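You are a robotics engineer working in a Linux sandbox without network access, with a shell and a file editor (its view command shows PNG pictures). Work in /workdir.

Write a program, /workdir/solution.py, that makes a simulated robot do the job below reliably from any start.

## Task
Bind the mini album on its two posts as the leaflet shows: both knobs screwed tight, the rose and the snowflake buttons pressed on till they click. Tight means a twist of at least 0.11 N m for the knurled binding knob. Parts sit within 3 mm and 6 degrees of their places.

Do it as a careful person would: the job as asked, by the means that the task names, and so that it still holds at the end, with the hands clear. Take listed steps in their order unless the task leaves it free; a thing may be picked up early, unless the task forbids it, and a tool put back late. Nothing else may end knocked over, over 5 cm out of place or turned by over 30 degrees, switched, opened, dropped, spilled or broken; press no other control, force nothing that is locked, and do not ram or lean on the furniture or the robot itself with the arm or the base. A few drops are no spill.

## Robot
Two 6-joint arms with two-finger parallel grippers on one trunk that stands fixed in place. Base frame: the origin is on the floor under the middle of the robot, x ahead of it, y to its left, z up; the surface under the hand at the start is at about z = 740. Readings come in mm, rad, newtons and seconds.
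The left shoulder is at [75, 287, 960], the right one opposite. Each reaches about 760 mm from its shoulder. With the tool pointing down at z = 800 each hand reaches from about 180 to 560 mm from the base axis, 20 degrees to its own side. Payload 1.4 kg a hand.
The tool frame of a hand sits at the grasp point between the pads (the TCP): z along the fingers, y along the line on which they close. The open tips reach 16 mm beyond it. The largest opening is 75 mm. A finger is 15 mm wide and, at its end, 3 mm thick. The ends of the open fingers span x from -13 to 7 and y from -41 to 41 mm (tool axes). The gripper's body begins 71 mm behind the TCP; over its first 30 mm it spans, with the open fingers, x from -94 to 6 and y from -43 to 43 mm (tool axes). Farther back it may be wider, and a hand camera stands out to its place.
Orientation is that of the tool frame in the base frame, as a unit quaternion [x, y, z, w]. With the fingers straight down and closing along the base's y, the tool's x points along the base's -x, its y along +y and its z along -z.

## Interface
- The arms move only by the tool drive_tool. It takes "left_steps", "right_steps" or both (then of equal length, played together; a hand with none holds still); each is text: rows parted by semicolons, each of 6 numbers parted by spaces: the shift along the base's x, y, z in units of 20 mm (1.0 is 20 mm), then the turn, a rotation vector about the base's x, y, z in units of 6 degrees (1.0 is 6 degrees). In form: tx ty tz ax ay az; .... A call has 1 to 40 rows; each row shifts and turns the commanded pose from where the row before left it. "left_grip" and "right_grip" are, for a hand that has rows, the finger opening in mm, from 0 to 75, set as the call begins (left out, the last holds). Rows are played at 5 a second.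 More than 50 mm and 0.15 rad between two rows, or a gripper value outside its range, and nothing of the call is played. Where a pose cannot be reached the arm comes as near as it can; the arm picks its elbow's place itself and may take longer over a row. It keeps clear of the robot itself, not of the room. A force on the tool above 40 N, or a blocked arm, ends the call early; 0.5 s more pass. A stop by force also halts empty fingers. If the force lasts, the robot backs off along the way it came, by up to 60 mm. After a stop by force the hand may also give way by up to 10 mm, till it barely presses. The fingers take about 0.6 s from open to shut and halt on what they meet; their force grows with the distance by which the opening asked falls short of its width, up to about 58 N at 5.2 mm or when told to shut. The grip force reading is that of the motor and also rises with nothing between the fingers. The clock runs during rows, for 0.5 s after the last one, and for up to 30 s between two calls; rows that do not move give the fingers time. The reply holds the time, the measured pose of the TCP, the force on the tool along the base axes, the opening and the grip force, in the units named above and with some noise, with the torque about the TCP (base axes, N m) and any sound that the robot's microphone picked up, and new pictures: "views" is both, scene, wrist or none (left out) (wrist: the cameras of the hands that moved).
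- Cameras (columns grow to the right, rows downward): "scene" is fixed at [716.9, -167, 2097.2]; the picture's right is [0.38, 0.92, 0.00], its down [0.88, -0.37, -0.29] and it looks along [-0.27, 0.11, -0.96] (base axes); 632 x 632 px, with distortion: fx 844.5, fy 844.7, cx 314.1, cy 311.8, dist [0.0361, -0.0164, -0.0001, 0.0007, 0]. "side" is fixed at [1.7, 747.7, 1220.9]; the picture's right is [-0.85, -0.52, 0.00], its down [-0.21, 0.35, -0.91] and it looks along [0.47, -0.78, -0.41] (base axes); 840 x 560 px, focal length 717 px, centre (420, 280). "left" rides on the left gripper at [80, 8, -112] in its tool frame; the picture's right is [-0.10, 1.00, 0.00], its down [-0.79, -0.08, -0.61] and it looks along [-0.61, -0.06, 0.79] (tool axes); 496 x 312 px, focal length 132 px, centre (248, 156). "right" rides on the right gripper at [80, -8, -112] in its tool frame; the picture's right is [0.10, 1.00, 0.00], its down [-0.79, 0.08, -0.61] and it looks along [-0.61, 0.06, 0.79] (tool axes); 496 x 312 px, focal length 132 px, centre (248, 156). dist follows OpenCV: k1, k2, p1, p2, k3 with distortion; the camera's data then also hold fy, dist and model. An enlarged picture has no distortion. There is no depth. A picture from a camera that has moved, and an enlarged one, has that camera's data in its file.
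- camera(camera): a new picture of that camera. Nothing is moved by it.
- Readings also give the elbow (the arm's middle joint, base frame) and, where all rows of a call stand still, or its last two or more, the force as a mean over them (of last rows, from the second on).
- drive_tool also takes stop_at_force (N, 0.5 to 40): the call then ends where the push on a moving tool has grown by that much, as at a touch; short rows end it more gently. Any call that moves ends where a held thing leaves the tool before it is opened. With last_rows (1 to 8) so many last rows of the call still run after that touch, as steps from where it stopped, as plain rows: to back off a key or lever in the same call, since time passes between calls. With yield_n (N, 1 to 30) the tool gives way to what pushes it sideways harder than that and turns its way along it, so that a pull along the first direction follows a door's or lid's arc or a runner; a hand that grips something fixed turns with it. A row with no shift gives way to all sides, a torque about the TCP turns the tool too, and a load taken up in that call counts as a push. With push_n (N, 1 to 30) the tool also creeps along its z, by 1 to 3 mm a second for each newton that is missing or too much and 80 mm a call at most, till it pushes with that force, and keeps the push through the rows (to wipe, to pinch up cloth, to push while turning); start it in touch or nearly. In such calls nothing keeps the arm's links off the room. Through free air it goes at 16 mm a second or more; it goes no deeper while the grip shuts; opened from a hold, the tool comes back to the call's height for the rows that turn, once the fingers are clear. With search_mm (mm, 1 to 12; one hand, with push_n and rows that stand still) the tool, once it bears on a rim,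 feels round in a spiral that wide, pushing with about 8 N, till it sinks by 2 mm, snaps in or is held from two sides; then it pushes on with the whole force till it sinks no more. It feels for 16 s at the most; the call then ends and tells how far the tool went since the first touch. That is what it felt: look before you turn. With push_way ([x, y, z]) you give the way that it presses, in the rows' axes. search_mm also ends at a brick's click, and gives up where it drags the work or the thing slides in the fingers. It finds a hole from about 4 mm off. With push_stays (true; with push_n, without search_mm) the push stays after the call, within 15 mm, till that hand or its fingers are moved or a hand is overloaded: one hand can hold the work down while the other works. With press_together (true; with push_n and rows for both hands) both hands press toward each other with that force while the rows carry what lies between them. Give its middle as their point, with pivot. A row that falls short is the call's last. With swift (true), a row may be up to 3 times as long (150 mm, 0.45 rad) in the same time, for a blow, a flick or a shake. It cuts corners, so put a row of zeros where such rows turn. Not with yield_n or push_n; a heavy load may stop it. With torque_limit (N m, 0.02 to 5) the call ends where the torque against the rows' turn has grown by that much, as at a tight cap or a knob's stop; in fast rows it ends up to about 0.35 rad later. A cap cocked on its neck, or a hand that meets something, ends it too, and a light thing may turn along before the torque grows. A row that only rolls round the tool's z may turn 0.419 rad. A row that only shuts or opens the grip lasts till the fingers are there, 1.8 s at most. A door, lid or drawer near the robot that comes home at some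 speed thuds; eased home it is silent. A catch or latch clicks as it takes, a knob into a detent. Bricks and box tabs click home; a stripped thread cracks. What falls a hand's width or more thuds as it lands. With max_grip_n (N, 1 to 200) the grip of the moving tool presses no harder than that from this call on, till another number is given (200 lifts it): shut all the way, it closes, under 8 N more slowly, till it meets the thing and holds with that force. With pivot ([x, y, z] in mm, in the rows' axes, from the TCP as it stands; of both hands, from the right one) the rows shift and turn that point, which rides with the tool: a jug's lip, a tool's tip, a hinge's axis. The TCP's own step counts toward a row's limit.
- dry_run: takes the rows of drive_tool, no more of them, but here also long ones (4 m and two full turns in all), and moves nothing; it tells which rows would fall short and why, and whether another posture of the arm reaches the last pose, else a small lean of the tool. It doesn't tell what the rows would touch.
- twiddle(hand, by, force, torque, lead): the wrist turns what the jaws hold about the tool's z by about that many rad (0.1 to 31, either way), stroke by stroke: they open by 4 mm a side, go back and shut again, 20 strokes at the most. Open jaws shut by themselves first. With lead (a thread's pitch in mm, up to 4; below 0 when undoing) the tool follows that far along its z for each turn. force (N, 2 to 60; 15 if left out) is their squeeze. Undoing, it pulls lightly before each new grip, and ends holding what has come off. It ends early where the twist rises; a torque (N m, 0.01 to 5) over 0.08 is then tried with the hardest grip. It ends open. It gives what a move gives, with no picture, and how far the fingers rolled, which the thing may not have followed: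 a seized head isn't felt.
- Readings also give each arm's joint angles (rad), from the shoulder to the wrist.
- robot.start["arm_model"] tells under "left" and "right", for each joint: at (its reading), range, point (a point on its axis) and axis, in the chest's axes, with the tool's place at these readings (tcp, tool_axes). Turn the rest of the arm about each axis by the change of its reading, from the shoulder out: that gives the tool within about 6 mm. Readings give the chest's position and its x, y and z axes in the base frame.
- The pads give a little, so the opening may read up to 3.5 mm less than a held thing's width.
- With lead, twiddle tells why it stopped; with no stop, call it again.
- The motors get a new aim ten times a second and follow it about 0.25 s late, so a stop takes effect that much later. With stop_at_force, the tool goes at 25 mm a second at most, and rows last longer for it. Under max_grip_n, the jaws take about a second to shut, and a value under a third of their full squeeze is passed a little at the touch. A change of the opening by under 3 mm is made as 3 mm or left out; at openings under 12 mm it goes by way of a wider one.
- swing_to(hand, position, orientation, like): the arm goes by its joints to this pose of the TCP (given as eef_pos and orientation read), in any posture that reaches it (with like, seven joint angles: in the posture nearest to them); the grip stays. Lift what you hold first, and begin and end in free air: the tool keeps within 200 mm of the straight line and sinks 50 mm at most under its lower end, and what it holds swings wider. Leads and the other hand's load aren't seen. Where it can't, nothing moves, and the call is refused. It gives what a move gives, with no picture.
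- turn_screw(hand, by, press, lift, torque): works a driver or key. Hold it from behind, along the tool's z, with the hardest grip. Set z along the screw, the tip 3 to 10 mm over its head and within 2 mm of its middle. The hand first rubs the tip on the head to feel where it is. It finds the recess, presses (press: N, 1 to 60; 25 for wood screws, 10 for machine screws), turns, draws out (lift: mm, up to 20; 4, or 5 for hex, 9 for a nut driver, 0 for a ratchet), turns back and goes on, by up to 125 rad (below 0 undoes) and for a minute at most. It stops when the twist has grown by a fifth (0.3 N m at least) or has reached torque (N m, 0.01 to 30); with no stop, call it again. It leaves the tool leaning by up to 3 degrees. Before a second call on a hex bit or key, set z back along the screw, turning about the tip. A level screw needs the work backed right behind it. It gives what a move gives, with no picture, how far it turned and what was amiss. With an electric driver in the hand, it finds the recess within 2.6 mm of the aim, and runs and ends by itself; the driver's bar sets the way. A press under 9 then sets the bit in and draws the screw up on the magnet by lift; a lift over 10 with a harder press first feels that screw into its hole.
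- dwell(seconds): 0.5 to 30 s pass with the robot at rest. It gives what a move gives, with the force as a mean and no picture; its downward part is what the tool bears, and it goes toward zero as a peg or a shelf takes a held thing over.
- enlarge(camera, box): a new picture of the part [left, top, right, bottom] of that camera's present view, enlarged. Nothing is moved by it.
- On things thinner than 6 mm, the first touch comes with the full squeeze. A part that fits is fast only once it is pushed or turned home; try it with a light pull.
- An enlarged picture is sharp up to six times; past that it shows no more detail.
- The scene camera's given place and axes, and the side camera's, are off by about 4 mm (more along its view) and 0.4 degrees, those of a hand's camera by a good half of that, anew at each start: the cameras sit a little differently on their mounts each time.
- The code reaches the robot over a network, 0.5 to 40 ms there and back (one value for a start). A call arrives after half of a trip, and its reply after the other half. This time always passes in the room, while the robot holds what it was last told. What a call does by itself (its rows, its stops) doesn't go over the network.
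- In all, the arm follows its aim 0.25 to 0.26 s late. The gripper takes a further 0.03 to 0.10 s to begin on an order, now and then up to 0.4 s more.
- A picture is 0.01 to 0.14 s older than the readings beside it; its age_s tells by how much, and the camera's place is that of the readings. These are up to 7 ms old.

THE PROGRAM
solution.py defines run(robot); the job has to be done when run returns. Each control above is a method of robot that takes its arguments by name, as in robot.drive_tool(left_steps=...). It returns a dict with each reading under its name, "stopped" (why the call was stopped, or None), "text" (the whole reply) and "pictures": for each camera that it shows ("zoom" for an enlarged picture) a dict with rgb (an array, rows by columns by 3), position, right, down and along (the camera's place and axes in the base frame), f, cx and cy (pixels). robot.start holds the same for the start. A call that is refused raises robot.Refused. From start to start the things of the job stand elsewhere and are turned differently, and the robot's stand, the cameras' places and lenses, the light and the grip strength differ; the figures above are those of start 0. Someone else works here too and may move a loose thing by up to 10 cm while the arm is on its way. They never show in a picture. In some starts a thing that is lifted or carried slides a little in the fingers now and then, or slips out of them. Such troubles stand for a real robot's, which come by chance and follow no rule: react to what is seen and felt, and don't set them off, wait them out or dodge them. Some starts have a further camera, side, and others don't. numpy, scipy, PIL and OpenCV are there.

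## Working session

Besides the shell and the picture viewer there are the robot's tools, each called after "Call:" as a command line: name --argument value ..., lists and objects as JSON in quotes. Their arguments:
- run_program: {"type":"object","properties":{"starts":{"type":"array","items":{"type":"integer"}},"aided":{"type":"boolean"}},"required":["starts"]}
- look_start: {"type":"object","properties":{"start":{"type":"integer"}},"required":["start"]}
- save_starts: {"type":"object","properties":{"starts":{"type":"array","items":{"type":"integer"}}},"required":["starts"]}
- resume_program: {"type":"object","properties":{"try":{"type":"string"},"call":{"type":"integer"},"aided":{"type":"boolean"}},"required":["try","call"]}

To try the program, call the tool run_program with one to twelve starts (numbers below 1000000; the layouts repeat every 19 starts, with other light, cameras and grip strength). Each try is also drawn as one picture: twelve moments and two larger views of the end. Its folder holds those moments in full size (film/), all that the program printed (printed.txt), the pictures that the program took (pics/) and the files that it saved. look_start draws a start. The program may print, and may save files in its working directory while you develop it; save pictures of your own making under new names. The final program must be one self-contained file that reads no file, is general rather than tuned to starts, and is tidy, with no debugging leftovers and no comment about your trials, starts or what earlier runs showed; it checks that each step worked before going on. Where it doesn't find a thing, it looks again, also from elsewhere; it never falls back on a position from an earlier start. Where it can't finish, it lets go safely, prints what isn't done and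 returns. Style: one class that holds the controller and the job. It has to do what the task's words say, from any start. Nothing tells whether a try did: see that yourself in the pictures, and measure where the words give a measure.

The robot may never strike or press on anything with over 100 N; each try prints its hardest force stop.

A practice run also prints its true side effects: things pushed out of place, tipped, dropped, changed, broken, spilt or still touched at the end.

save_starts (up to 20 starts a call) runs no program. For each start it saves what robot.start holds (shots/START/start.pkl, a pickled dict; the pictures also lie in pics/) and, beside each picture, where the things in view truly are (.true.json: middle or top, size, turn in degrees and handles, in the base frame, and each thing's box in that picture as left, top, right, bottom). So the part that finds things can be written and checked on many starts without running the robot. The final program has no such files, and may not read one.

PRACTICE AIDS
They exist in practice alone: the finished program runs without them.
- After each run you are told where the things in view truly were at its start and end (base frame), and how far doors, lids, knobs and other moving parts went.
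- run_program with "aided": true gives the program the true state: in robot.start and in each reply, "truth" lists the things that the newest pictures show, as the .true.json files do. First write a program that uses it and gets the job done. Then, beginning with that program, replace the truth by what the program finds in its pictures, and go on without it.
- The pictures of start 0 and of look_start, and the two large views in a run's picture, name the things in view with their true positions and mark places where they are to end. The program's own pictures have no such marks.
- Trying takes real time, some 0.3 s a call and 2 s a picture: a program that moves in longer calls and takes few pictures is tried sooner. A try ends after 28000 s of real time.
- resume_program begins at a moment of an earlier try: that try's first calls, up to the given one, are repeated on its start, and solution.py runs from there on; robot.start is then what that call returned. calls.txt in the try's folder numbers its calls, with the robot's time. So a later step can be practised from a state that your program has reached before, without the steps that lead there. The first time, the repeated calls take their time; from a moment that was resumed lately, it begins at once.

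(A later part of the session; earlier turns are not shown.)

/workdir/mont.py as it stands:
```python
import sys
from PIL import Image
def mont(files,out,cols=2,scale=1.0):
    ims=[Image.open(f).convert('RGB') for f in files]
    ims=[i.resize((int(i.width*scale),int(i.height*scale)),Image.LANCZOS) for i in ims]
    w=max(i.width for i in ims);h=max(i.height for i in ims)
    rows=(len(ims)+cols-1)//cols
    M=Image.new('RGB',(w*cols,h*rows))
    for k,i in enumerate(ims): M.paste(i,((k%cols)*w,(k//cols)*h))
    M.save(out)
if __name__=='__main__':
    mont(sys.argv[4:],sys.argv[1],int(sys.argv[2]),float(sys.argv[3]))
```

Call:
run_program --starts '[200,201,202,203,204,205,206,207,208,209,210,211]'

```text
start 200: the program ran to its end; ended at 1448 s after 740 calls; force stops 0; side effects: none; picture: runs/040_start200/film.png
truly, at the start (base frame, mm): purple album page middle [500.0, 212.0, 755.0], turned -95.0 degrees; spacer strip middle [293.0, -296.0, 754.0], turned -81.0 degrees; teal album page middle [516.0, 48.0, 755.0], turned -93.0 degrees; spacer strip middle [339.0, -290.0, 754.0], turned -84.0 degrees; white album page middle [344.0, 46.0, 755.0], turned -89.0 degrees; spacer strip middle [385.0, -283.0, 754.0], turned -82.0 degrees; red album page middle [585.0, 201.0, 755.0], turned -98.0 degrees; spacer strip middle [430.0, -277.0, 754.0], turned -80.0 degrees; green album page middle [415.0, 223.0, 755.0], turned -94.0 degrees; spacer strip middle [476.0, -270.0, 754.0], turned -83.0 degrees; album front cover middle [434.0, 47.0, 756.0], turned -92.0 degrees; knurled binding knob middle [401.0, -413.0, 747.0], turned -155.0 degrees; knurled binding knob middle [554.0, -295.0, 747.0], turned 103.0 degrees; paper rose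 middle [274.0, -86.0, 747.0], turned -66.0 degrees; snowflake button middle [536.0, -237.0, 744.0], turned -83.0 degrees; snowflake button middle [331.0, -117.0, 744.0], turned -87.0 degrees
truly, at the end (base frame, mm): purple album page middle [436.0, -106.0, 758.0], turned -90.0 degrees; spacer strip middle [456.0, -106.0, 784.0], turned -90.0 degrees; teal album page middle [436.0, -106.0, 764.0], turned -90.0 degrees; spacer strip middle [457.0, -106.0, 778.0], turned -90.0 degrees; white album page middle [436.0, -106.0, 771.0], turned -90.0 degrees; spacer strip middle [457.0, -106.0, 772.0], turned -90.0 degrees; red album page middle [436.0, -106.0, 777.0], turned -90.0 degrees; spacer strip middle [457.0, -106.0, 766.0], turned -90.0 degrees; green album page middle [436.0, -106.0, 783.0], turned -90.0 degrees; spacer strip middle [457.0, -106.0, 759.0], turned -90.0 degrees; album front cover middle [440.0, -106.0, 790.0], turned -90.0 degrees; knurled binding knob middle [457.0, -70.0, 796.0], turned -147.0 degrees; knurled binding knob middle [457.0, -142.0, 796.0], turned 84.0 degrees; paper rose middle [433.0, -106.0, 796.0], turned -99.0 degrees; snowflake button middle [427.0, -143.0, 793.0], turned -67.0 degrees; snowflake button middle [427.0, -69.0, 793.0], turned -89.0 degrees

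start 201: the program ran to its end; ended at 1437 s after 733 calls; force stops 0; side effects: none; picture: runs/040_start201/film.png
truly, at the start (base frame, mm): purple album page middle [422.0, 237.0, 755.0], turned -90.0 degrees; spacer strip middle [397.0, -206.0, 754.0], turned -99.0 degrees; teal album page middle [550.0, 94.0, 755.0], turned -97.0 degrees; spacer strip middle [442.0, -214.0, 754.0], turned -102.0 degrees; white album page middle [378.0, 107.0, 755.0], turned -93.0 degrees; spacer strip middle [488.0, -223.0, 754.0], turned -100.0 degrees; red album page middle [508.0, 234.0, 755.0], turned -93.0 degrees; spacer strip middle [533.0, -231.0, 754.0], turned -98.0 degrees; green album page middle [336.0, 240.0, 755.0], turned -89.0 degrees; spacer strip middle [578.0, -239.0, 754.0], turned -101.0 degrees; album front cover middle [467.0, 100.0, 756.0], turned -96.0 degrees; knurled binding knob middle [403.0, -327.0, 747.0], turned 64.0 degrees; knurled binding knob middle [319.0, -272.0, 747.0], turned 147.0 degrees; paper rose middle [315.0, -352.0, 747.0], turned 8.0 degrees; snowflake button middle [606.0, -356.0, 744.0], turned 14.0 degrees; snowflake button middle [367.0, -52.0, 744.0], turned 0.0 degrees
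truly, at the end (base frame, mm): purple album page middle [486.0, -55.0, 758.0], turned -90.0 degrees; spacer strip middle [506.0, -55.0, 784.0], turned -90.0 degrees; teal album page middle [486.0, -55.0, 764.0], turned -90.0 degrees; spacer strip middle [507.0, -55.0, 778.0], turned -90.0 degrees; white album page middle [486.0, -55.0, 771.0], turned -90.0 degrees; spacer strip middle [507.0, -55.0, 772.0], turned -90.0 degrees; red album page middle [486.0, -55.0, 777.0], turned -90.0 degrees; spacer strip middle [506.0, -55.0, 766.0], turned -90.0 degrees; green album page middle [486.0, -55.0, 783.0], turned -90.0 degrees; spacer strip middle [506.0, -55.0, 759.0], turned -90.0 degrees; album front cover middle [489.0, -55.0, 790.0], turned -90.0 degrees; knurled binding knob middle [507.0, -19.0, 796.0], turned 67.0 degrees; knurled binding knob middle [506.0, -91.0, 796.0], turned 91.0 degrees; paper rose middle [482.0, -55.0, 796.0], turned 78.0 degrees; snowflake button middle [476.0, -92.0, 793.0], turned 45.0 degrees; snowflake button middle [476.0, -18.0, 793.0], turned -5.0 degrees

start 202: the program ran to its end; ended at 1305 s after 623 calls; force stops 0; side effects: none; picture: runs/040_start202/film.png
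truly, at the start (base frame, mm): purple album page middle [382.0, 297.0, 755.0], turned -88.0 degrees; spacer strip middle [358.0, -182.0, 754.0], turned -95.0 degrees; teal album page middle [470.0, 167.0, 755.0], turned -87.0 degrees; spacer strip middle [404.0, -186.0, 754.0], turned -98.0 degrees; white album page middle [299.0, 148.0, 755.0], turned -83.0 degrees; spacer strip middle [450.0, -191.0, 754.0], turned -96.0 degrees; red album page middle [468.0, 298.0, 755.0], turned -91.0 degrees; spacer strip middle [495.0, -195.0, 754.0], turned -94.0 degrees; green album page middle [296.0, 297.0, 755.0], turned -87.0 degrees; spacer strip middle [541.0, -200.0, 754.0], turned -97.0 degrees; album front cover middle [388.0, 158.0, 756.0], turned -86.0 degrees; knurled binding knob middle [303.0, -312.0, 747.0], turned 104.0 degrees; knurled binding knob middle [532.0, -309.0, 747.0], turned 146.0 degrees; paper rose middle [260.0, -158.0, 747.0], turned 143.0 degrees; snowflake button middle [232.0, -255.0, 744.0], turned 172.0 degrees; snowflake button middle [370.0, -96.0, 744.0], turned 69.0 degrees
truly, at the end (base frame, mm): purple album page middle [436.0, -5.0, 758.0], turned -90.0 degrees; spacer strip middle [457.0, -5.0, 784.0], turned -90.0 degrees; teal album page middle [436.0, -5.0, 764.0], turned -90.0 degrees; spacer strip middle [456.0, -5.0, 778.0], turned -90.0 degrees; white album page middle [436.0, -5.0, 771.0], turned -90.0 degrees; spacer strip middle [457.0, -5.0, 772.0], turned -90.0 degrees; red album page middle [436.0, -5.0, 777.0], turned -90.0 degrees; spacer strip middle [457.0, -5.0, 766.0], turned -90.0 degrees; green album page middle [436.0, -5.0, 783.0], turned -90.0 degrees; spacer strip middle [457.0, -5.0, 759.0],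 turned -90.0 degrees; album front cover middle [440.0, -5.0, 790.0], turned -90.0 degrees; knurled binding knob middle [457.0, -41.0, 796.0], turned 138.0 degrees; knurled binding knob middle [457.0, 31.0, 796.0], turned 150.0 degrees; paper rose middle [433.0, -5.0, 796.0], turned 171.0 degrees; snowflake button middle [427.0, -42.0, 793.0], turned -142.0 degrees; snowflake button middle [427.0, 32.0, 793.0], turned 65.0 degrees

start 203: the program ran to its end; ended at 1719 s after 898 calls; force stops 0; side effects: none; picture: runs/040_start203/film.png
truly, at the start (base frame, mm): purple album page middle [454.0, 347.0, 755.0], turned -85.0 degrees; spacer strip middle [415.0, -125.0, 754.0], turned -89.0 degrees; teal album page middle [564.0, 221.0, 755.0], turned -88.0 degrees; spacer strip middle [461.0, -125.0, 754.0], turned -92.0 degrees; white album page middle [393.0, 206.0, 755.0], turned -84.0 degrees; spacer strip middle [507.0, -125.0, 754.0], turned -90.0 degrees; red album page middle [540.0, 353.0, 755.0], turned -88.0 degrees; spacer strip middle [553.0, -125.0, 754.0], turned -88.0 degrees; green album page middle [368.0, 342.0, 755.0], turned -84.0 degrees; spacer strip middle [599.0, -125.0, 754.0], turned -91.0 degrees; album front cover middle [482.0, 214.0, 756.0], turned -87.0 degrees; knurled binding knob middle [379.0, 4.0, 747.0], turned -52.0 degrees; knurled binding knob middle [458.0, -241.0, 747.0], turned -46.0 degrees; paper rose middle [578.0, 1.0, 747.0], turned 176.0 degrees; snowflake button middle [311.0, -195.0, 744.0], turned 122.0 degrees; snowflake button middle [352.0, -133.0, 744.0], turned -171.0 degrees
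truly, at the end (base frame, mm): purple album page middle [486.0, 45.0, 758.0], turned -90.0 degrees; spacer strip middle [507.0, 46.0, 784.0], turned -90.0 degrees; teal album page middle [486.0, 46.0, 764.0], turned -90.0 degrees; spacer strip middle [507.0, 45.0, 778.0], turned -90.0 degrees; white album page middle [486.0, 46.0, 771.0], turned -90.0 degrees; spacer strip middle [507.0, 46.0, 772.0], turned -90.0 degrees; red album page middle [486.0, 45.0, 777.0], turned -90.0 degrees; spacer strip middle [507.0, 46.0, 766.0], turned -90.0 degrees; green album page middle [486.0, 46.0, 783.0], turned -90.0 degrees; spacer strip middle [507.0, 45.0, 759.0], turned -90.0 degrees; album front cover middle [490.0, 45.0, 790.0], turned -89.0 degrees; knurled binding knob middle [507.0, 81.0, 796.0], turned -68.0 degrees; knurled binding knob middle [507.0, 9.0, 796.0], turned -67.0 degrees; paper rose middle [483.0, 45.0, 796.0], turned -174.0 degrees; snowflake button middle [477.0, 8.0, 793.0], turned 123.0 degrees; snowflake button middle [476.0, 82.0, 793.0], turned -131.0 degrees

start 204: the program ran to its end; ended at 1551 s after 821 calls; force stops 0; side effects: none; picture: runs/040_start204/film.png
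truly, at the start (base frame, mm): purple album page middle [561.0, 190.0, 755.0], turned -83.0 degrees; spacer strip middle [365.0, -275.0, 754.0], turned -89.0 degrees; teal album page middle [519.0, 47.0, 755.0], turned -93.0 degrees; spacer strip middle [411.0, -275.0, 754.0], turned -92.0 degrees; white album page middle [347.0, 47.0, 755.0], turned -89.0 degrees; spacer strip middle [457.0, -275.0, 754.0], turned -90.0 degrees; red album page middle [646.0, 198.0, 755.0], turned -86.0 degrees; spacer strip middle [503.0, -275.0, 754.0], turned -88.0 degrees; green album page middle [475.0, 182.0, 755.0], turned -82.0 degrees; spacer strip middle [549.0, -275.0, 754.0], turned -91.0 degrees; album front cover middle [436.0, 47.0, 756.0], turned -92.0 degrees; knurled binding knob middle [563.0, -137.0, 747.0], turned -156.0 degrees; knurled binding knob middle [516.0, -157.0, 747.0], turned 22.0 degrees; paper rose middle [329.0, -390.0, 747.0], turned 115.0 degrees; snowflake button middle [539.0, -369.0, 744.0], turned 114.0 degrees; snowflake button middle [336.0, -192.0, 744.0], turned 76.0 degrees
truly, at the end (base frame, mm): purple album page middle [436.0, -104.0, 758.0], turned -90.0 degrees; spacer strip middle [457.0, -105.0, 784.0], turned -90.0 degrees; teal album page middle [436.0, -105.0, 764.0], turned -90.0 degrees; spacer strip middle [456.0, -105.0, 778.0], turned -90.0 degrees; white album page middle [436.0, -104.0, 771.0], turned -90.0 degrees; spacer strip middle [456.0, -104.0, 772.0], turned -90.0 degrees; red album page middle [436.0, -104.0, 777.0], turned -90.0 degrees; spacer strip middle [456.0, -105.0, 766.0], turned -90.0 degrees; green album page middle [436.0, -104.0, 783.0], turned -90.0 degrees; spacer strip middle [456.0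, -105.0, 759.0], turned -90.0 degrees; album front cover middle [440.0, -105.0, 790.0], turned -90.0 degrees; knurled binding knob middle [457.0, -141.0, 796.0], turned 177.0 degrees; knurled binding knob middle [456.0, -69.0, 796.0], turned -9.0 degrees; paper rose middle [433.0, -105.0, 796.0], turned 160.0 degrees; snowflake button middle [427.0, -68.0, 793.0], turned 154.0 degrees; snowflake button middle [427.0, -142.0, 793.0], turned 76.0 degrees

start 205: the program ran to its end; ended at 1387 s after 687 calls; force stops 0; side effects: none; picture: runs/040_start205/film.png
truly, at the start (base frame, mm): purple album page middle [480.0, 342.0, 755.0], turned -79.0 degrees; spacer strip middle [417.0, -113.0, 754.0], turned -94.0 degrees; teal album page middle [569.0, 197.0, 755.0], turned -93.0 degrees; spacer strip middle [463.0, -117.0, 754.0], turned -97.0 degrees; white album page middle [397.0, 197.0, 755.0], turned -89.0 degrees; spacer strip middle [508.0, -122.0, 754.0], turned -95.0 degrees; red album page middle [565.0, 356.0, 755.0], turned -82.0 degrees; spacer strip middle [554.0, -126.0, 754.0], turned -93.0 degrees; green album page middle [395.0, 329.0, 755.0], turned -78.0 degrees; spacer strip middle [600.0, -130.0, 754.0], turned -96.0 degrees; album front cover middle [486.0, 197.0, 756.0], turned -92.0 degrees; knurled binding knob middle [302.0, -146.0, 747.0], turned -131.0 degrees; knurled binding knob middle [364.0, -121.0, 747.0], turned 171.0 degrees; paper rose middle [376.0, 33.0, 747.0], turned 23.0 degrees; snowflake button middle [345.0, -221.0, 744.0], turned -73.0 degrees; snowflake button middle [282.0, -90.0, 744.0], turned 61.0 degrees
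truly, at the end (base frame, mm): purple album page middle [485.0, 45.0, 758.0], turned -90.0 degrees; spacer strip middle [506.0, 46.0, 784.0], turned -90.0 degrees; teal album page middle [486.0, 45.0, 764.0], turned -90.0 degrees; spacer strip middle [506.0, 46.0, 778.0], turned -90.0 degrees; white album page middle [486.0, 45.0, 771.0], turned -90.0 degrees; spacer strip middle [506.0, 45.0, 772.0], turned -90.0 degrees; red album page middle [486.0, 45.0, 777.0], turned -90.0 degrees; spacer strip middle [506.0, 45.0, 766.0], turned -90.0 degrees; green album page middle [485.0, 46.0, 783.0], turned -90.0 degrees; spacer strip middle [507.0, 45.0, 759.0], turned -90.0 degrees; album front cover middle [489.0, 45.0, 790.0], turned -90.0 degrees; knurled binding knob middle [506.0, 9.0, 796.0], turned -147.0 degrees; knurled binding knob middle [506.0, 81.0, 796.0], turned 159.0 degrees; paper rose middle [482.0, 45.0, 796.0], turned 32.0 degrees; snowflake button middle [476.0, 8.0, 793.0], turned -51.0 degrees; snowflake button middle [476.0, 82.0, 793.0], turned 94.0 degrees

start 206: the program ran to its end; ended at 1284 s after 639 calls; force stops 0; side effects: none; picture: runs/040_start206/film.png
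truly, at the start (base frame, mm): purple album page middle [415.0, 241.0, 755.0], turned -84.0 degrees; spacer strip middle [339.0, -232.0, 754.0], turned -86.0 degrees; teal album page middle [511.0, 109.0, 755.0], turned -91.0 degrees; spacer strip middle [385.0, -229.0, 754.0], turned -89.0 degrees; white album page middle [339.0, 103.0, 755.0], turned -87.0 degrees; spacer strip middle [431.0, -227.0, 754.0], turned -87.0 degrees; red album page middle [501.0, 248.0, 755.0], turned -87.0 degrees; spacer strip middle [477.0, -224.0, 754.0], turned -85.0 degrees; green album page middle [329.0, 234.0, 755.0], turned -83.0 degrees; spacer strip middle [523.0, -222.0, 754.0], turned -88.0 degrees; album front cover middle [429.0, 106.0, 756.0], turned -90.0 degrees; knurled binding knob middle [293.0, -80.0, 747.0], turned -100.0 degrees; knurled binding knob middle [543.0, -75.0, 747.0], turned 45.0 degrees; paper rose middle [301.0, -17.0, 747.0], turned 25.0 degrees; snowflake button middle [500.0, -328.0, 744.0], turned -104.0 degrees; snowflake button middle [280.0, -216.0, 744.0], turned -42.0 degrees
truly, at the end (base frame, mm): purple album page middle [436.0, -56.0, 758.0], turned -90.0 degrees; spacer strip middle [457.0, -56.0, 784.0], turned -90.0 degrees; teal album page middle [436.0, -56.0, 764.0], turned -90.0 degrees; spacer strip middle [456.0, -56.0, 778.0], turned -90.0 degrees; white album page middle [436.0, -56.0, 771.0], turned -90.0 degrees; spacer strip middle [456.0, -56.0, 772.0], turned -90.0 degrees; red album page middle [436.0, -56.0, 777.0], turned -90.0 degrees; spacer strip middle [456.0, -56.0, 766.0], turned -90.0 degrees; green album page middle [436.0, -56.0, 783.0], turned -90.0 degrees; spacer strip middle [457.0, -56.0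, 759.0], turned -90.0 degrees; album front cover middle [440.0, -56.0, 790.0], turned -90.0 degrees; knurled binding knob middle [456.0, -20.0, 796.0], turned -147.0 degrees; knurled binding knob middle [456.0, -92.0, 796.0], turned 17.0 degrees; paper rose middle [433.0, -56.0, 796.0], turned 9.0 degrees; snowflake button middle [427.0, -19.0, 793.0], turned -63.0 degrees; snowflake button middle [427.0, -93.0, 793.0], turned -63.0 degrees

start 207: the program ran to its end; ended at 1388 s after 692 calls; force stops 0; side effects: none; picture: runs/040_start207/film.png
truly, at the start (base frame, mm): purple album page middle [538.0, 361.0, 755.0], turned -87.0 degrees; spacer strip middle [381.0, -117.0, 754.0], turned -91.0 degrees; teal album page middle [559.0, 210.0, 755.0], turned -89.0 degrees; spacer strip middle [427.0, -118.0, 754.0], turned -94.0 degrees; white album page middle [387.0, 199.0, 755.0], turned -85.0 degrees; spacer strip middle [473.0, -120.0, 754.0], turned -92.0 degrees; red album page middle [624.0, 363.0, 755.0], turned -90.0 degrees; spacer strip middle [519.0, -121.0, 754.0], turned -90.0 degrees; green album page middle [452.0, 360.0, 755.0], turned -86.0 degrees; spacer strip middle [565.0, -122.0, 754.0], turned -93.0 degrees; album front cover middle [476.0, 205.0, 756.0], turned -88.0 degrees; knurled binding knob middle [473.0, -252.0, 747.0], turned -40.0 degrees; knurled binding knob middle [295.0, -154.0, 747.0], turned 35.0 degrees; paper rose middle [317.0, 98.0, 747.0], turned 139.0 degrees; snowflake button middle [576.0, -5.0, 744.0], turned 66.0 degrees; snowflake button middle [389.0, 82.0, 744.0], turned -61.0 degrees
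truly, at the end (base frame, mm): purple album page middle [486.0, 46.0, 758.0], turned -90.0 degrees; spacer strip middle [506.0, 46.0, 784.0], turned -90.0 degrees; teal album page middle [486.0, 45.0, 764.0], turned -90.0 degrees; spacer strip middle [507.0, 46.0, 778.0], turned -90.0 degrees; white album page middle [486.0, 46.0, 771.0], turned -90.0 degrees; spacer strip middle [507.0, 46.0, 772.0], turned -90.0 degrees; red album page middle [486.0, 46.0, 777.0], turned -90.0 degrees; spacer strip middle [507.0, 45.0, 766.0], turned -90.0 degrees; green album page middle [486.0, 45.0, 783.0], turned -90.0 degrees; spacer strip middle [507.0, 45.0, 759.0], turned -90.0 degrees; album front cover middle [490.0, 46.0, 790.0], turned -90.0 degrees; knurled binding knob middle [507.0, 10.0, 796.0], turned -60.0 degrees; knurled binding knob middle [507.0, 82.0, 796.0], turned 27.0 degrees; paper rose middle [483.0, 46.0, 796.0], turned 146.0 degrees; snowflake button middle [476.0, 9.0, 793.0], turned 58.0 degrees; snowflake button middle [477.0, 83.0, 793.0], turned -54.0 degrees

start 208: the program ran to its end; ended at 1284 s after 635 calls; force stops 0; side effects: none; picture: runs/040_start208/film.png
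truly, at the start (base frame, mm): purple album page middle [370.0, 316.0, 755.0], turned -87.0 degrees; spacer strip middle [371.0, -172.0, 754.0], turned -82.0 degrees; teal album page middle [491.0, 162.0, 755.0], turned -85.0 degrees; spacer strip middle [416.0, -166.0, 754.0], turned -85.0 degrees; white album page middle [320.0, 137.0, 755.0], turned -81.0 degrees; spacer strip middle [462.0, -161.0, 754.0], turned -83.0 degrees; red album page middle [456.0, 318.0, 755.0], turned -90.0 degrees; spacer strip middle [508.0, -155.0, 754.0], turned -81.0 degrees; green album page middle [284.0, 315.0, 755.0], turned -86.0 degrees; spacer strip middle [553.0, -150.0, 754.0], turned -84.0 degrees; album front cover middle [409.0, 150.0, 756.0], turned -84.0 degrees; knurled binding knob middle [671.0, -237.0, 747.0], turned -50.0 degrees; knurled binding knob middle [486.0, -254.0, 747.0], turned 49.0 degrees; paper rose middle [395.0, -294.0, 747.0], turned -42.0 degrees; snowflake button middle [522.0, 5.0, 744.0], turned 81.0 degrees; snowflake button middle [263.0, -86.0, 744.0], turned -56.0 degrees
truly, at the end (base frame, mm): purple album page middle [436.0, -5.0, 758.0], turned -90.0 degrees; spacer strip middle [456.0, -5.0, 784.0], turned -90.0 degrees; teal album page middle [436.0, -5.0, 764.0], turned -90.0 degrees; spacer strip middle [457.0, -5.0, 778.0], turned -90.0 degrees; white album page middle [436.0, -6.0, 771.0], turned -90.0 degrees; spacer strip middle [456.0, -5.0, 772.0], turned -90.0 degrees; red album page middle [436.0, -5.0, 777.0], turned -90.0 degrees; spacer strip middle [456.0, -6.0, 766.0], turned -90.0 degrees; green album page middle [436.0, -5.0, 783.0], turned -90.0 degrees; spacer strip middle [457.0, -6.0, 759.0], turned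 -90.0 degrees; album front cover middle [440.0, -6.0, 790.0], turned -90.0 degrees; knurled binding knob middle [457.0, -41.0, 796.0], turned -80.0 degrees; knurled binding knob middle [457.0, 31.0, 796.0], turned 41.0 degrees; paper rose middle [433.0, -6.0, 796.0], turned -5.0 degrees; snowflake button middle [427.0, -43.0, 793.0], turned 67.0 degrees; snowflake button middle [427.0, 31.0, 793.0], turned -30.0 degrees

start 209: the program ran to its end; ended at 1971 s after 1104 calls; force stops 0; side effects: none; picture: runs/040_start209/film.png
truly, at the start (base frame, mm): purple album page middle [407.0, 263.0, 755.0], turned -84.0 degrees; spacer strip middle [403.0, -206.0, 754.0], turned -110.0 degrees; teal album page middle [500.0, 128.0, 755.0], turned -89.0 degrees; spacer strip middle [446.0, -223.0, 754.0], turned -113.0 degrees; white album page middle [328.0, 116.0, 755.0], turned -85.0 degrees; spacer strip middle [489.0, -240.0, 754.0], turned -111.0 degrees; red album page middle [493.0, 270.0, 755.0], turned -87.0 degrees; spacer strip middle [532.0, -256.0, 754.0], turned -109.0 degrees; green album page middle [322.0, 256.0, 755.0], turned -83.0 degrees; spacer strip middle [574.0, -273.0, 754.0], turned -112.0 degrees; album front cover middle [417.0, 122.0, 756.0], turned -88.0 degrees; knurled binding knob middle [327.0, -149.0, 747.0], turned -83.0 degrees; knurled binding knob middle [343.0, -311.0, 747.0], turned -51.0 degrees; paper rose middle [405.0, -123.0, 747.0], turned -93.0 degrees; snowflake button middle [616.0, -42.0, 744.0], turned -57.0 degrees; snowflake button middle [399.0, -69.0, 744.0], turned -17.0 degrees
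truly, at the end (base frame, mm): purple album page middle [486.0, -56.0, 758.0], turned -90.0 degrees; spacer strip middle [506.0, -55.0, 784.0], turned -90.0 degrees; teal album page middle [486.0, -56.0, 764.0], turned -90.0 degrees; spacer strip middle [507.0, -56.0, 778.0], turned -90.0 degrees; white album page middle [486.0, -56.0, 771.0], turned -90.0 degrees; spacer strip middle [506.0, -55.0, 772.0], turned -90.0 degrees; red album page middle [486.0, -56.0, 777.0], turned -90.0 degrees; spacer strip middle [506.0, -55.0, 766.0], turned -90.0 degrees; green album page middle [486.0, -55.0, 783.0], turned -90.0 degrees; spacer strip middle [507.0, -56.0, 759.0], turned -90.0 degrees; album front cover middle [490.0, -55.0, 790.0], turned -90.0 degrees; knurled binding knob middle [507.0, -19.0, 796.0], turned -114.0 degrees; knurled binding knob middle [507.0, -91.0, 796.0], turned -73.0 degrees; paper rose middle [483.0, -55.0, 796.0], turned -91.0 degrees; snowflake button middle [484.0, -91.0, 796.0], turned -71.0 degrees; snowflake button middle [477.0, -18.0, 793.0], turned -18.0 degrees
Stopped: no button is to be seen. Not yet fitted: button.

start 210: the program ran to its end; ended at 1549 s after 777 calls; force stops 0; side effects: none; picture: runs/040_start210/film.png
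truly, at the start (base frame, mm): purple album page middle [504.0, 192.0, 755.0], turned -94.0 degrees; spacer strip middle [465.0, -275.0, 754.0], turned -89.0 degrees; teal album page middle [619.0, 47.0, 755.0], turned -93.0 degrees; spacer strip middle [511.0, -275.0, 754.0], turned -92.0 degrees; white album page middle [447.0, 47.0, 755.0], turned -89.0 degrees; spacer strip middle [557.0, -275.0, 754.0], turned -90.0 degrees; red album page middle [590.0, 183.0, 755.0], turned -97.0 degrees; spacer strip middle [603.0, -275.0, 754.0], turned -88.0 degrees; green album page middle [419.0, 201.0, 755.0], turned -93.0 degrees; spacer strip middle [649.0, -275.0, 754.0], turned -91.0 degrees; album front cover middle [536.0, 47.0, 756.0], turned -92.0 degrees; knurled binding knob middle [645.0, -123.0, 747.0], turned 35.0 degrees; knurled binding knob middle [374.0, -291.0, 747.0], turned -24.0 degrees; paper rose middle [354.0, 64.0, 747.0], turned 139.0 degrees; snowflake button middle [455.0, -363.0, 744.0], turned 87.0 degrees; snowflake button middle [417.0, -240.0, 744.0], turned -58.0 degrees
truly, at the end (base frame, mm): purple album page middle [535.0, -105.0, 758.0], turned -90.0 degrees; spacer strip middle [556.0, -105.0, 784.0], turned -90.0 degrees; teal album page middle [536.0, -105.0, 764.0], turned -90.0 degrees; spacer strip middle [556.0, -105.0, 778.0], turned -90.0 degrees; white album page middle [536.0, -105.0, 771.0], turned -90.0 degrees; spacer strip middle [556.0, -105.0, 772.0], turned -90.0 degrees; red album page middle [536.0, -105.0, 777.0], turned -90.0 degrees; spacer strip middle [556.0, -106.0, 766.0], turned -90.0 degrees; green album page middle [535.0, -105.0, 783.0], turned -90.0 degrees; spacer strip middle [556.0,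 -105.0, 759.0], turned -90.0 degrees; album front cover middle [539.0, -105.0, 790.0], turned -90.0 degrees; knurled binding knob middle [556.0, -141.0, 796.0], turned -21.0 degrees; knurled binding knob middle [556.0, -69.0, 796.0], turned -18.0 degrees; paper rose middle [532.0, -105.0, 796.0], turned 109.0 degrees; snowflake button middle [526.0, -68.0, 793.0], turned 115.0 degrees; snowflake button middle [526.0, -142.0, 793.0], turned -50.0 degrees

start 211: the program ran to its end; ended at 1842 s after 996 calls; force stops 0; side effects: none; picture: runs/040_start211/film.png
truly, at the start (base frame, mm): purple album page middle [491.0, 361.0, 755.0], turned -87.0 degrees; spacer strip middle [375.0, -120.0, 754.0], turned -85.0 degrees; teal album page middle [480.0, 225.0, 755.0], turned -86.0 degrees; spacer strip middle [421.0, -117.0, 754.0], turned -88.0 degrees; white album page middle [310.0, 203.0, 755.0], turned -82.0 degrees; spacer strip middle [467.0, -114.0, 754.0], turned -86.0 degrees; red album page middle [577.0, 363.0, 755.0], turned -90.0 degrees; spacer strip middle [513.0, -111.0, 754.0], turned -84.0 degrees; green album page middle [405.0, 359.0, 755.0], turned -86.0 degrees; spacer strip middle [559.0, -108.0, 754.0], turned -87.0 degrees; album front cover middle [398.0, 214.0, 756.0], turned -85.0 degrees; knurled binding knob middle [337.0, 78.0, 747.0], turned 76.0 degrees; knurled binding knob middle [371.0, -261.0, 747.0], turned 156.0 degrees; paper rose middle [316.0, -210.0, 747.0], turned 98.0 degrees; snowflake button middle [452.0, -245.0, 744.0], turned 10.0 degrees; snowflake button middle [631.0, -195.0, 744.0], turned -98.0 degrees
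truly, at the end (base frame, mm): purple album page middle [486.0, 44.0, 758.0], turned -89.0 degrees; spacer strip middle [506.0, 45.0, 784.0], turned -90.0 degrees; teal album page middle [487.0, 44.0, 764.0], turned -89.0 degrees; spacer strip middle [507.0, 45.0, 778.0], turned -90.0 degrees; white album page middle [486.0, 44.0, 771.0], turned -90.0 degrees; spacer strip middle [507.0, 45.0, 772.0], turned -90.0 degrees; red album page middle [486.0, 45.0, 777.0], turned -90.0 degrees; spacer strip middle [507.0, 44.0, 766.0], turned -90.0 degrees; green album page middle [486.0, 44.0, 783.0], turned -90.0 degrees; spacer strip middle [507.0, 45.0, 759.0], turned -89.0 degrees; album front cover middle [490.0, 44.0, 790.0], turned -89.0 degrees; knurled binding knob middle [507.0, 81.0, 796.0], turned 52.0 degrees; knurled binding knob middle [507.0, 9.0, 796.0], turned 141.0 degrees; paper rose middle [483.0, 44.0, 796.0], turned 132.0 degrees; snowflake button middle [476.0, 81.0, 793.0], turned 31.0 degrees; snowflake button middle [477.0, 7.0, 793.0], turned -101.0 degrees
```

```bash
cd /workdir && ls runs/040_start209 runs/040_start209/film | head -40; ls runs/040_start209/pics | wc -l; cat runs/040_start209/printed.txt; wc -l runs/040_start209/calls.txt; tail -n 330 runs/040_start209/calls.txt | cut -c1-150 | head -40
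```

```text
runs/040_start209:
calls.txt
film
film.png
pics
printed.txt
solution.py

runs/040_start209/film:
00_0s.png
01_44s.png
02_147s.png
03_208s.png
04_326s.png
05_454s.png
06_697s.png
07_954s.png
08_1178s.png
09_1376s.png
10_1698s.png
11_1971s.png
572
Stopped: no button is to be seen. Not yet fitted: button.
1104 runs/040_start209/calls.txt
775 1293.8 s drive_tool
776 1295.6 s drive_tool
777 1295.6 s enlarge
778 1297.0 s drive_tool
779 1299.1 s drive_tool
780 1300.9 s drive_tool
781 1300.9 s enlarge
782 1304.7 s drive_tool
783 1304.8 s enlarge
784 1306.8 s drive_tool
785 1308.6 s drive_tool
786 1308.6 s enlarge
787 1308.8 s enlarge
788 1311.1 s drive_tool
789 1313.3 s drive_tool
790 1314.6 s drive_tool
791 1317.7 s drive_tool
792 1318.6 s drive_tool
793 1321.5 s drive_tool
794 1327.0 s drive_tool
795 1330.0 s drive_tool
796 1335.2 s drive_tool
797 1338.0 s drive_tool
798 1343.3 s drive_tool
799 1346.3 s drive_tool
800 1351.5 s drive_tool
801 1354.6 s drive_tool
802 1359.8 s drive_tool
803 1362.8 s drive_tool
804 1368.0 s drive_tool
805 1371.0 s drive_tool
806 1376.2 s drive_tool
807 1379.2 s drive_tool
808 1384.5 s drive_tool
809 1387.5 s drive_tool
810 1392.7 s drive_tool
811 1395.7 s drive_tool
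812 1401.1 s drive_tool
813 1404.0 s drive_tool
814 1409.2 s drive_tool
```

View /workdir/runs/040_start209/film.png

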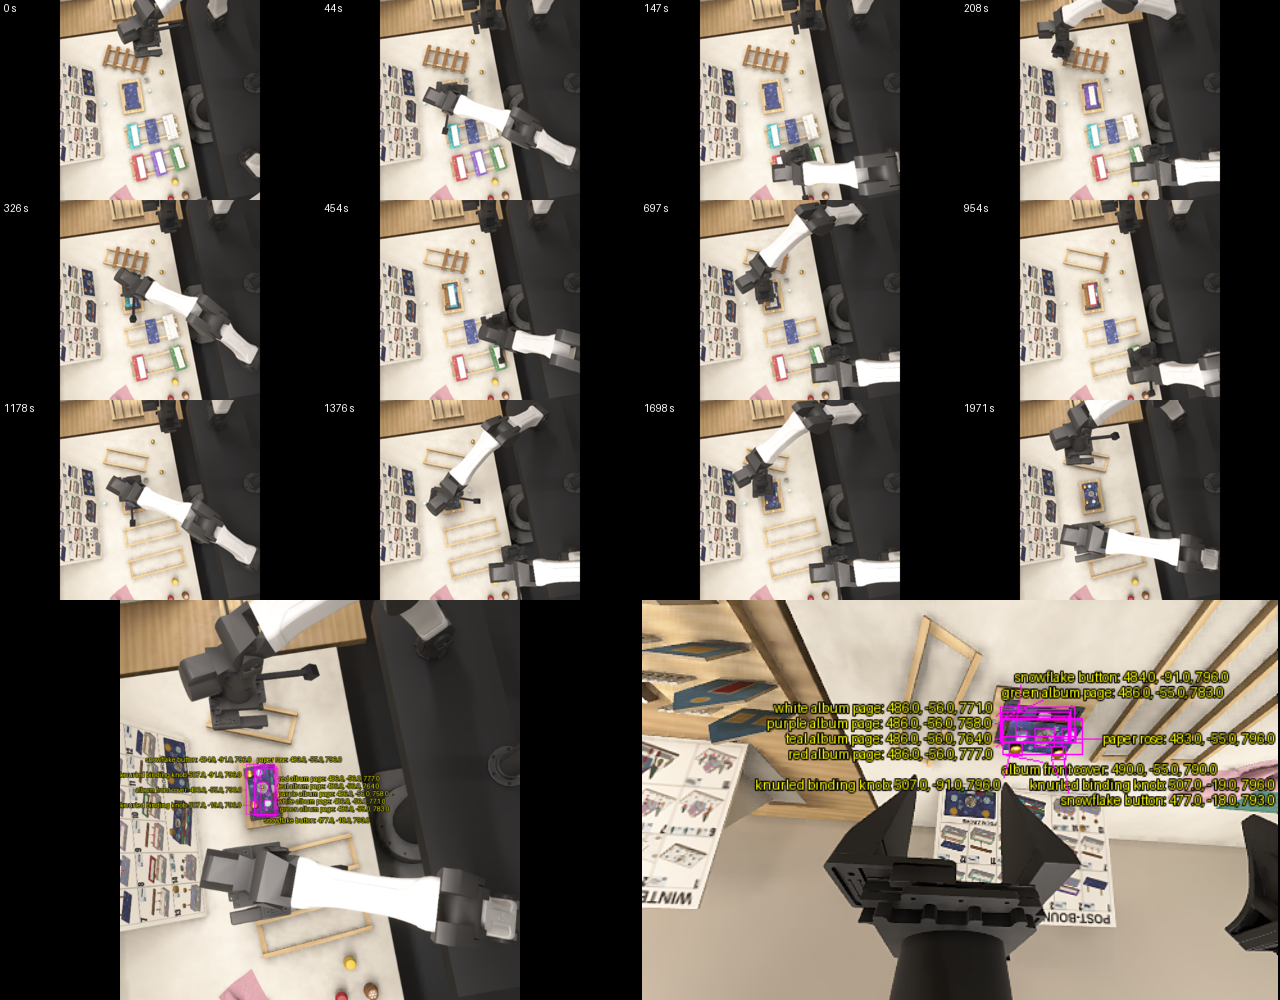

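```bash
cd /workdir && tail -n 150 runs/040_start209/calls.txt | awk '{printf "%s:%s:%s ", $1,$2,substr($4,1,3)}'; echo; ls runs/040_start209/pics | grep -v json | tail -n 110 | tr '\n' ' '
```

```text
955:1801.5:dri 956:1803.0:dri 957:1804.1:dri 958:1805.1:dri 959:1806.0:dri 960:1808.0:dri 961:1813.9:dri 962:1813.9:enl 963:1816.2:dri 964:1816.2:enl 965:1818.2:dri 966:1820.0:dri 967:1820.1:enl 968:1821.4:dri 969:1823.3:dri 970:1825.1:dri 971:1825.2:enl 972:1828.1:dri 973:1828.2:enl 974:1830.2:dri 975:1831.9:dri 976:1832.0:enl 977:1832.1:enl 978:1834.3:dri 979:1835.7:dri 980:1837.2:dri 981:1838.8:dri 982:1839.9:dri 983:1840.8:dri 984:1842.0:dri 985:1843.9:dri 986:1849.8:dri 987:1849.8:enl 988:1852.4:dri 989:1853.9:dri 990:1854.0:enl 991:1856.0:dri 992:1857.7:dri 993:1857.8:enl 994:1859.6:dri 995:1861.4:dri 996:1861.4:enl 997:1862.7:dri 998:1864.7:dri 999:1866.6:dri 1000:1866.6:enl 1001:1870.0:dri 1002:1870.0:enl 1003:1872.3:dri 1004:1874.0:dri 1005:1874.1:enl 1006:1874.3:enl 1007:1876.5:dri 1008:1878.7:dri 1009:1880.8:dri 1010:1883.0:dri 1011:1884.3:dri 1012:1885.9:dri 1013:1887.4:dri 1014:1889.0:dri 1015:1891.0:dri 1016:1892.5:dri 1017:1893.5:dri 1018:1895.0:dri 1019:1896.6:dri 1020:1898.1:dri 1021:1899.7:dri 1022:1901.2:dri 1023:1902.7:dri 1024:1904.3:dri 1025:1906.2:dri 1026:1907.2:dri 1027:1908.3:dri 1028:1910.3:dri 1029:1916.8:dri 1030:1920.8:dri 1031:1927.3:dri 1032:1927.6:enl 1033:1927.7:enl 1034:1927.8:enl 1035:1927.9:enl 1036:1928.0:enl 1037:1928.0:enl 1038:1932.4:dri 1039:1935.2:dri 1040:1935.5:enl 1041:1935.6:enl 1042:1935.7:enl 1043:1935.8:enl 1044:1935.8:enl 1045:1935.9:enl 1046:1941.4:dri 1047:1945.4:dri 1048:1945.6:enl 1049:1945.7:enl 1050:1945.8:enl 1051:1945.9:enl 1052:1946.0:enl 1053:1946.1:enl 1054:1952.0:dri 1055:1953.1:dwe 1056:1953.2:enl 1057:1953.2:enl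 1058:1953.3:enl 1059:1953.4:enl 1060:1953.4:enl 1061:1953.5:enl 1062:1953.5:enl 1063:1953.6:enl 1064:1953.6:enl 1065:1953.7:enl 1066:1953.8:enl 1067:1953.8:enl 1068:1959.4:dri 1069:1960.4:dwe 1070:1960.6:enl 1071:1960.6:enl 1072:1960.7:enl 1073:1960.7:enl 1074:1960.8:enl 1075:1960.8:enl 1076:1960.9:enl 1077:1961.0:enl 1078:1961.0:enl 1079:1961.1:enl 1080:1961.1:enl 1081:1961.2:enl 1082:1964.7:dri 1083:1965.7:dwe 1084:1965.8:enl 1085:1965.9:enl 1086:1965.9:enl 1087:1966.0:enl 1088:1966.1:enl 1089:1966.1:enl 1090:1966.2:enl 1091:1966.2:enl 1092:1966.3:enl 1093:1966.3:enl 1094:1969.7:dri 1095:1970.8:dwe 1096:1970.9:enl 1097:1970.9:enl 1098:1971.0:enl 1099:1971.0:enl 1100:1971.1:enl 1101:1971.1:enl 1102:1971.2:enl 1103:1971.3:enl 1104:1971.3:enl 
354_zoom.png 359_zoom.png 361_zoom.png 382_zoom.png 384_zoom.png 389_zoom.png 391_zoom.png 393_zoom.png 399_zoom.png 401_zoom.png 411_zoom.png 413_zoom.png 421_zoom.png 423_zoom.png 429_zoom.png 431_zoom.png 436_zoom.png 438_zoom.png 446_zoom.png 448_zoom.png 456_zoom.png 458_zoom.png 463_zoom.png 465_zoom.png 474_zoom.png 477_zoom.png 484_zoom.png 486_zoom.png 505_zoom.png 507_zoom.png 513_zoom.png 515_zoom.png 517_zoom.png 523_zoom.png 525_zoom.png 530_zoom.png 532_zoom.png 539_zoom.png 541_zoom.png 547_zoom.png 549_zoom.png 570_zoom.png 572_zoom.png 577_zoom.png 579_zoom.png 581_zoom.png 612_zoom.png 615_zoom.png 621_zoom.png 623_zoom.png 625_zoom.png 633_zoom.png 635_zoom.png 652_zoom.png 654_zoom.png 659_zoom.png 661_zoom.png 663_zoom.png 675_zoom.png 677_zoom.png 683_zoom.png 685_zoom.png 687_zoom.png 692_zoom.png 694_zoom.png 701_zoom.png 703_zoom.png 711_zoom.png 713_zoom.png 722_zoom.png 724_zoom.png 727_zoom.png 729_zoom.png 737_zoom.png 739_zoom.png 743_zoom.png 745_zoom.png 754_zoom.png 756_zoom.png 761_zoom.png 763_zoom.png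 770_zoom.png 772_zoom.png 779_zoom.png 781_zoom.png 792_zoom.png 794_zoom.png 825_zoom.png 827_zoom.png 830_zoom.png 834_zoom.png 836_zoom.png 840_zoom.png 841_zoom.png 899_zoom.png 901_zoom.png 907_zoom.png 912_zoom.png 914_zoom.png 917_zoom.png 918_zoom.png 971_zoom.png 973_zoom.png 976_zoom.png 980_zoom.png 982_zoom.png 985_zoom.png 986_zoom.png 992_zoom.png 993_zoom.png 
```

```bash
cd /workdir && ls runs/040_start209/pics | grep -v json | grep '^1[0-9][0-9][0-9]_' | head -24 | tr '\n' ' '; cd runs/040_start209/pics; python /workdir/mont.py /workdir/tmp/m.png 4 0.8 $(ls | grep -v json | grep '^10[0-5][0-9]_' | head -12)
```

```text
1005_zoom.png 1006_zoom.png 1022_zoom.png 1024_zoom.png 1027_zoom.png 1031_zoom.png 1033_zoom.png 1036_zoom.png 1037_zoom.png 1047_zoom.png 1050_zoom.png 1053_zoom.png 1056_zoom.png 1060_zoom.png 1062_zoom.png 1065_zoom.png 1066_zoom.png 1093_zoom.png 1094_zoom.png 1095_zoom.png 1096_zoom.png 1097_zoom.png 1098_zoom.png 1101_zoom.png 
```

View /workdir/tmp/m.png

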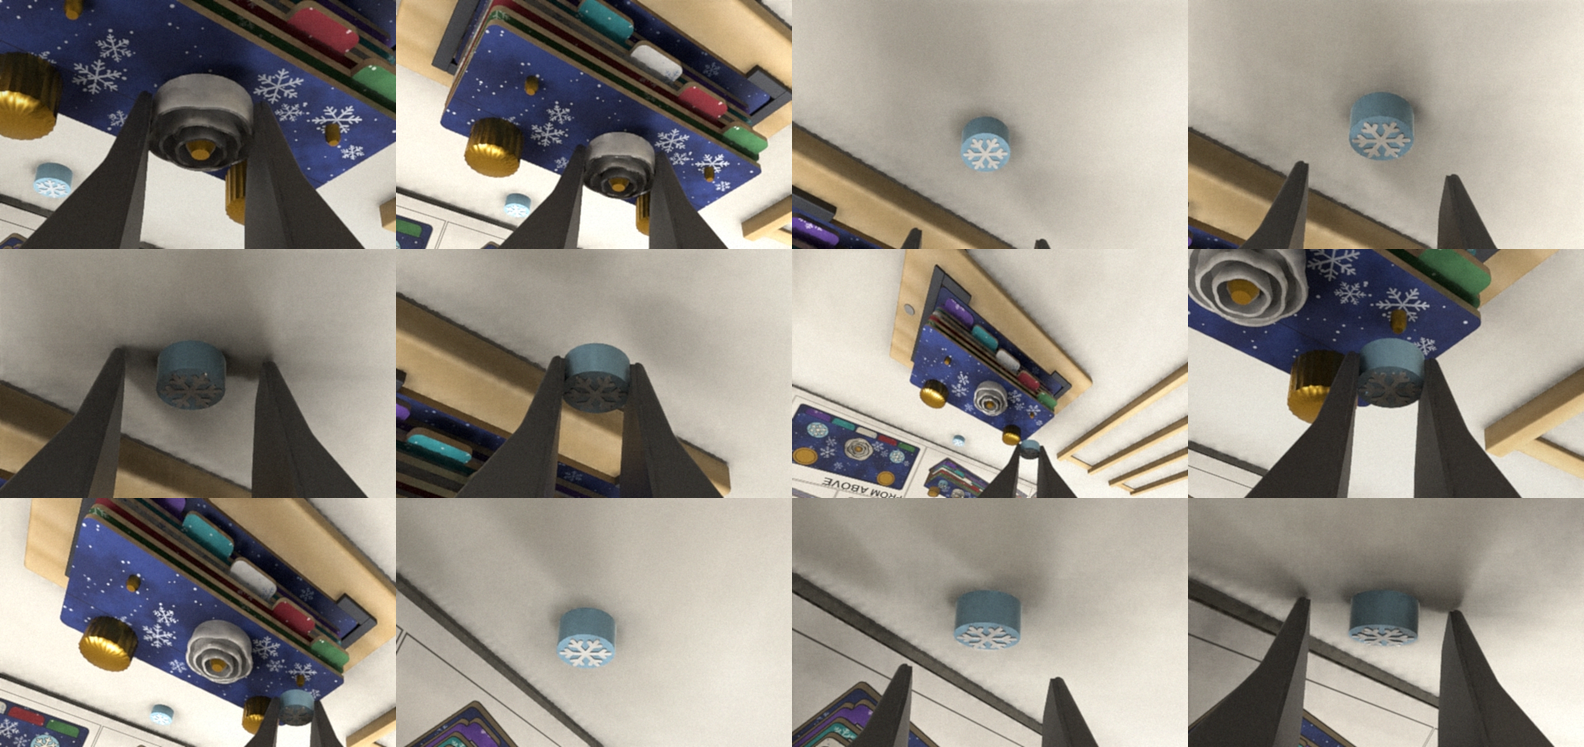

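```bash
cd /workdir/runs/040_start209/pics; python /workdir/mont.py /workdir/tmp/m.png 3 1.1 1056_zoom.png 1060_zoom.png 1062_zoom.png 1065_zoom.png 1066_zoom.png 1036_zoom.png; cat 1065_zoom.json
```

```text
{"position": [364.1, -164.1, 855.4], "right": [-0.5192, 0.8524, -0.0626], "down": [0.1793, 0.1803, 0.9671], "along": [0.8357, 0.4909, -0.2464], "f": 793.0, "cx": 248.0, "cy": 252.0, "age_s": 0.099}
```

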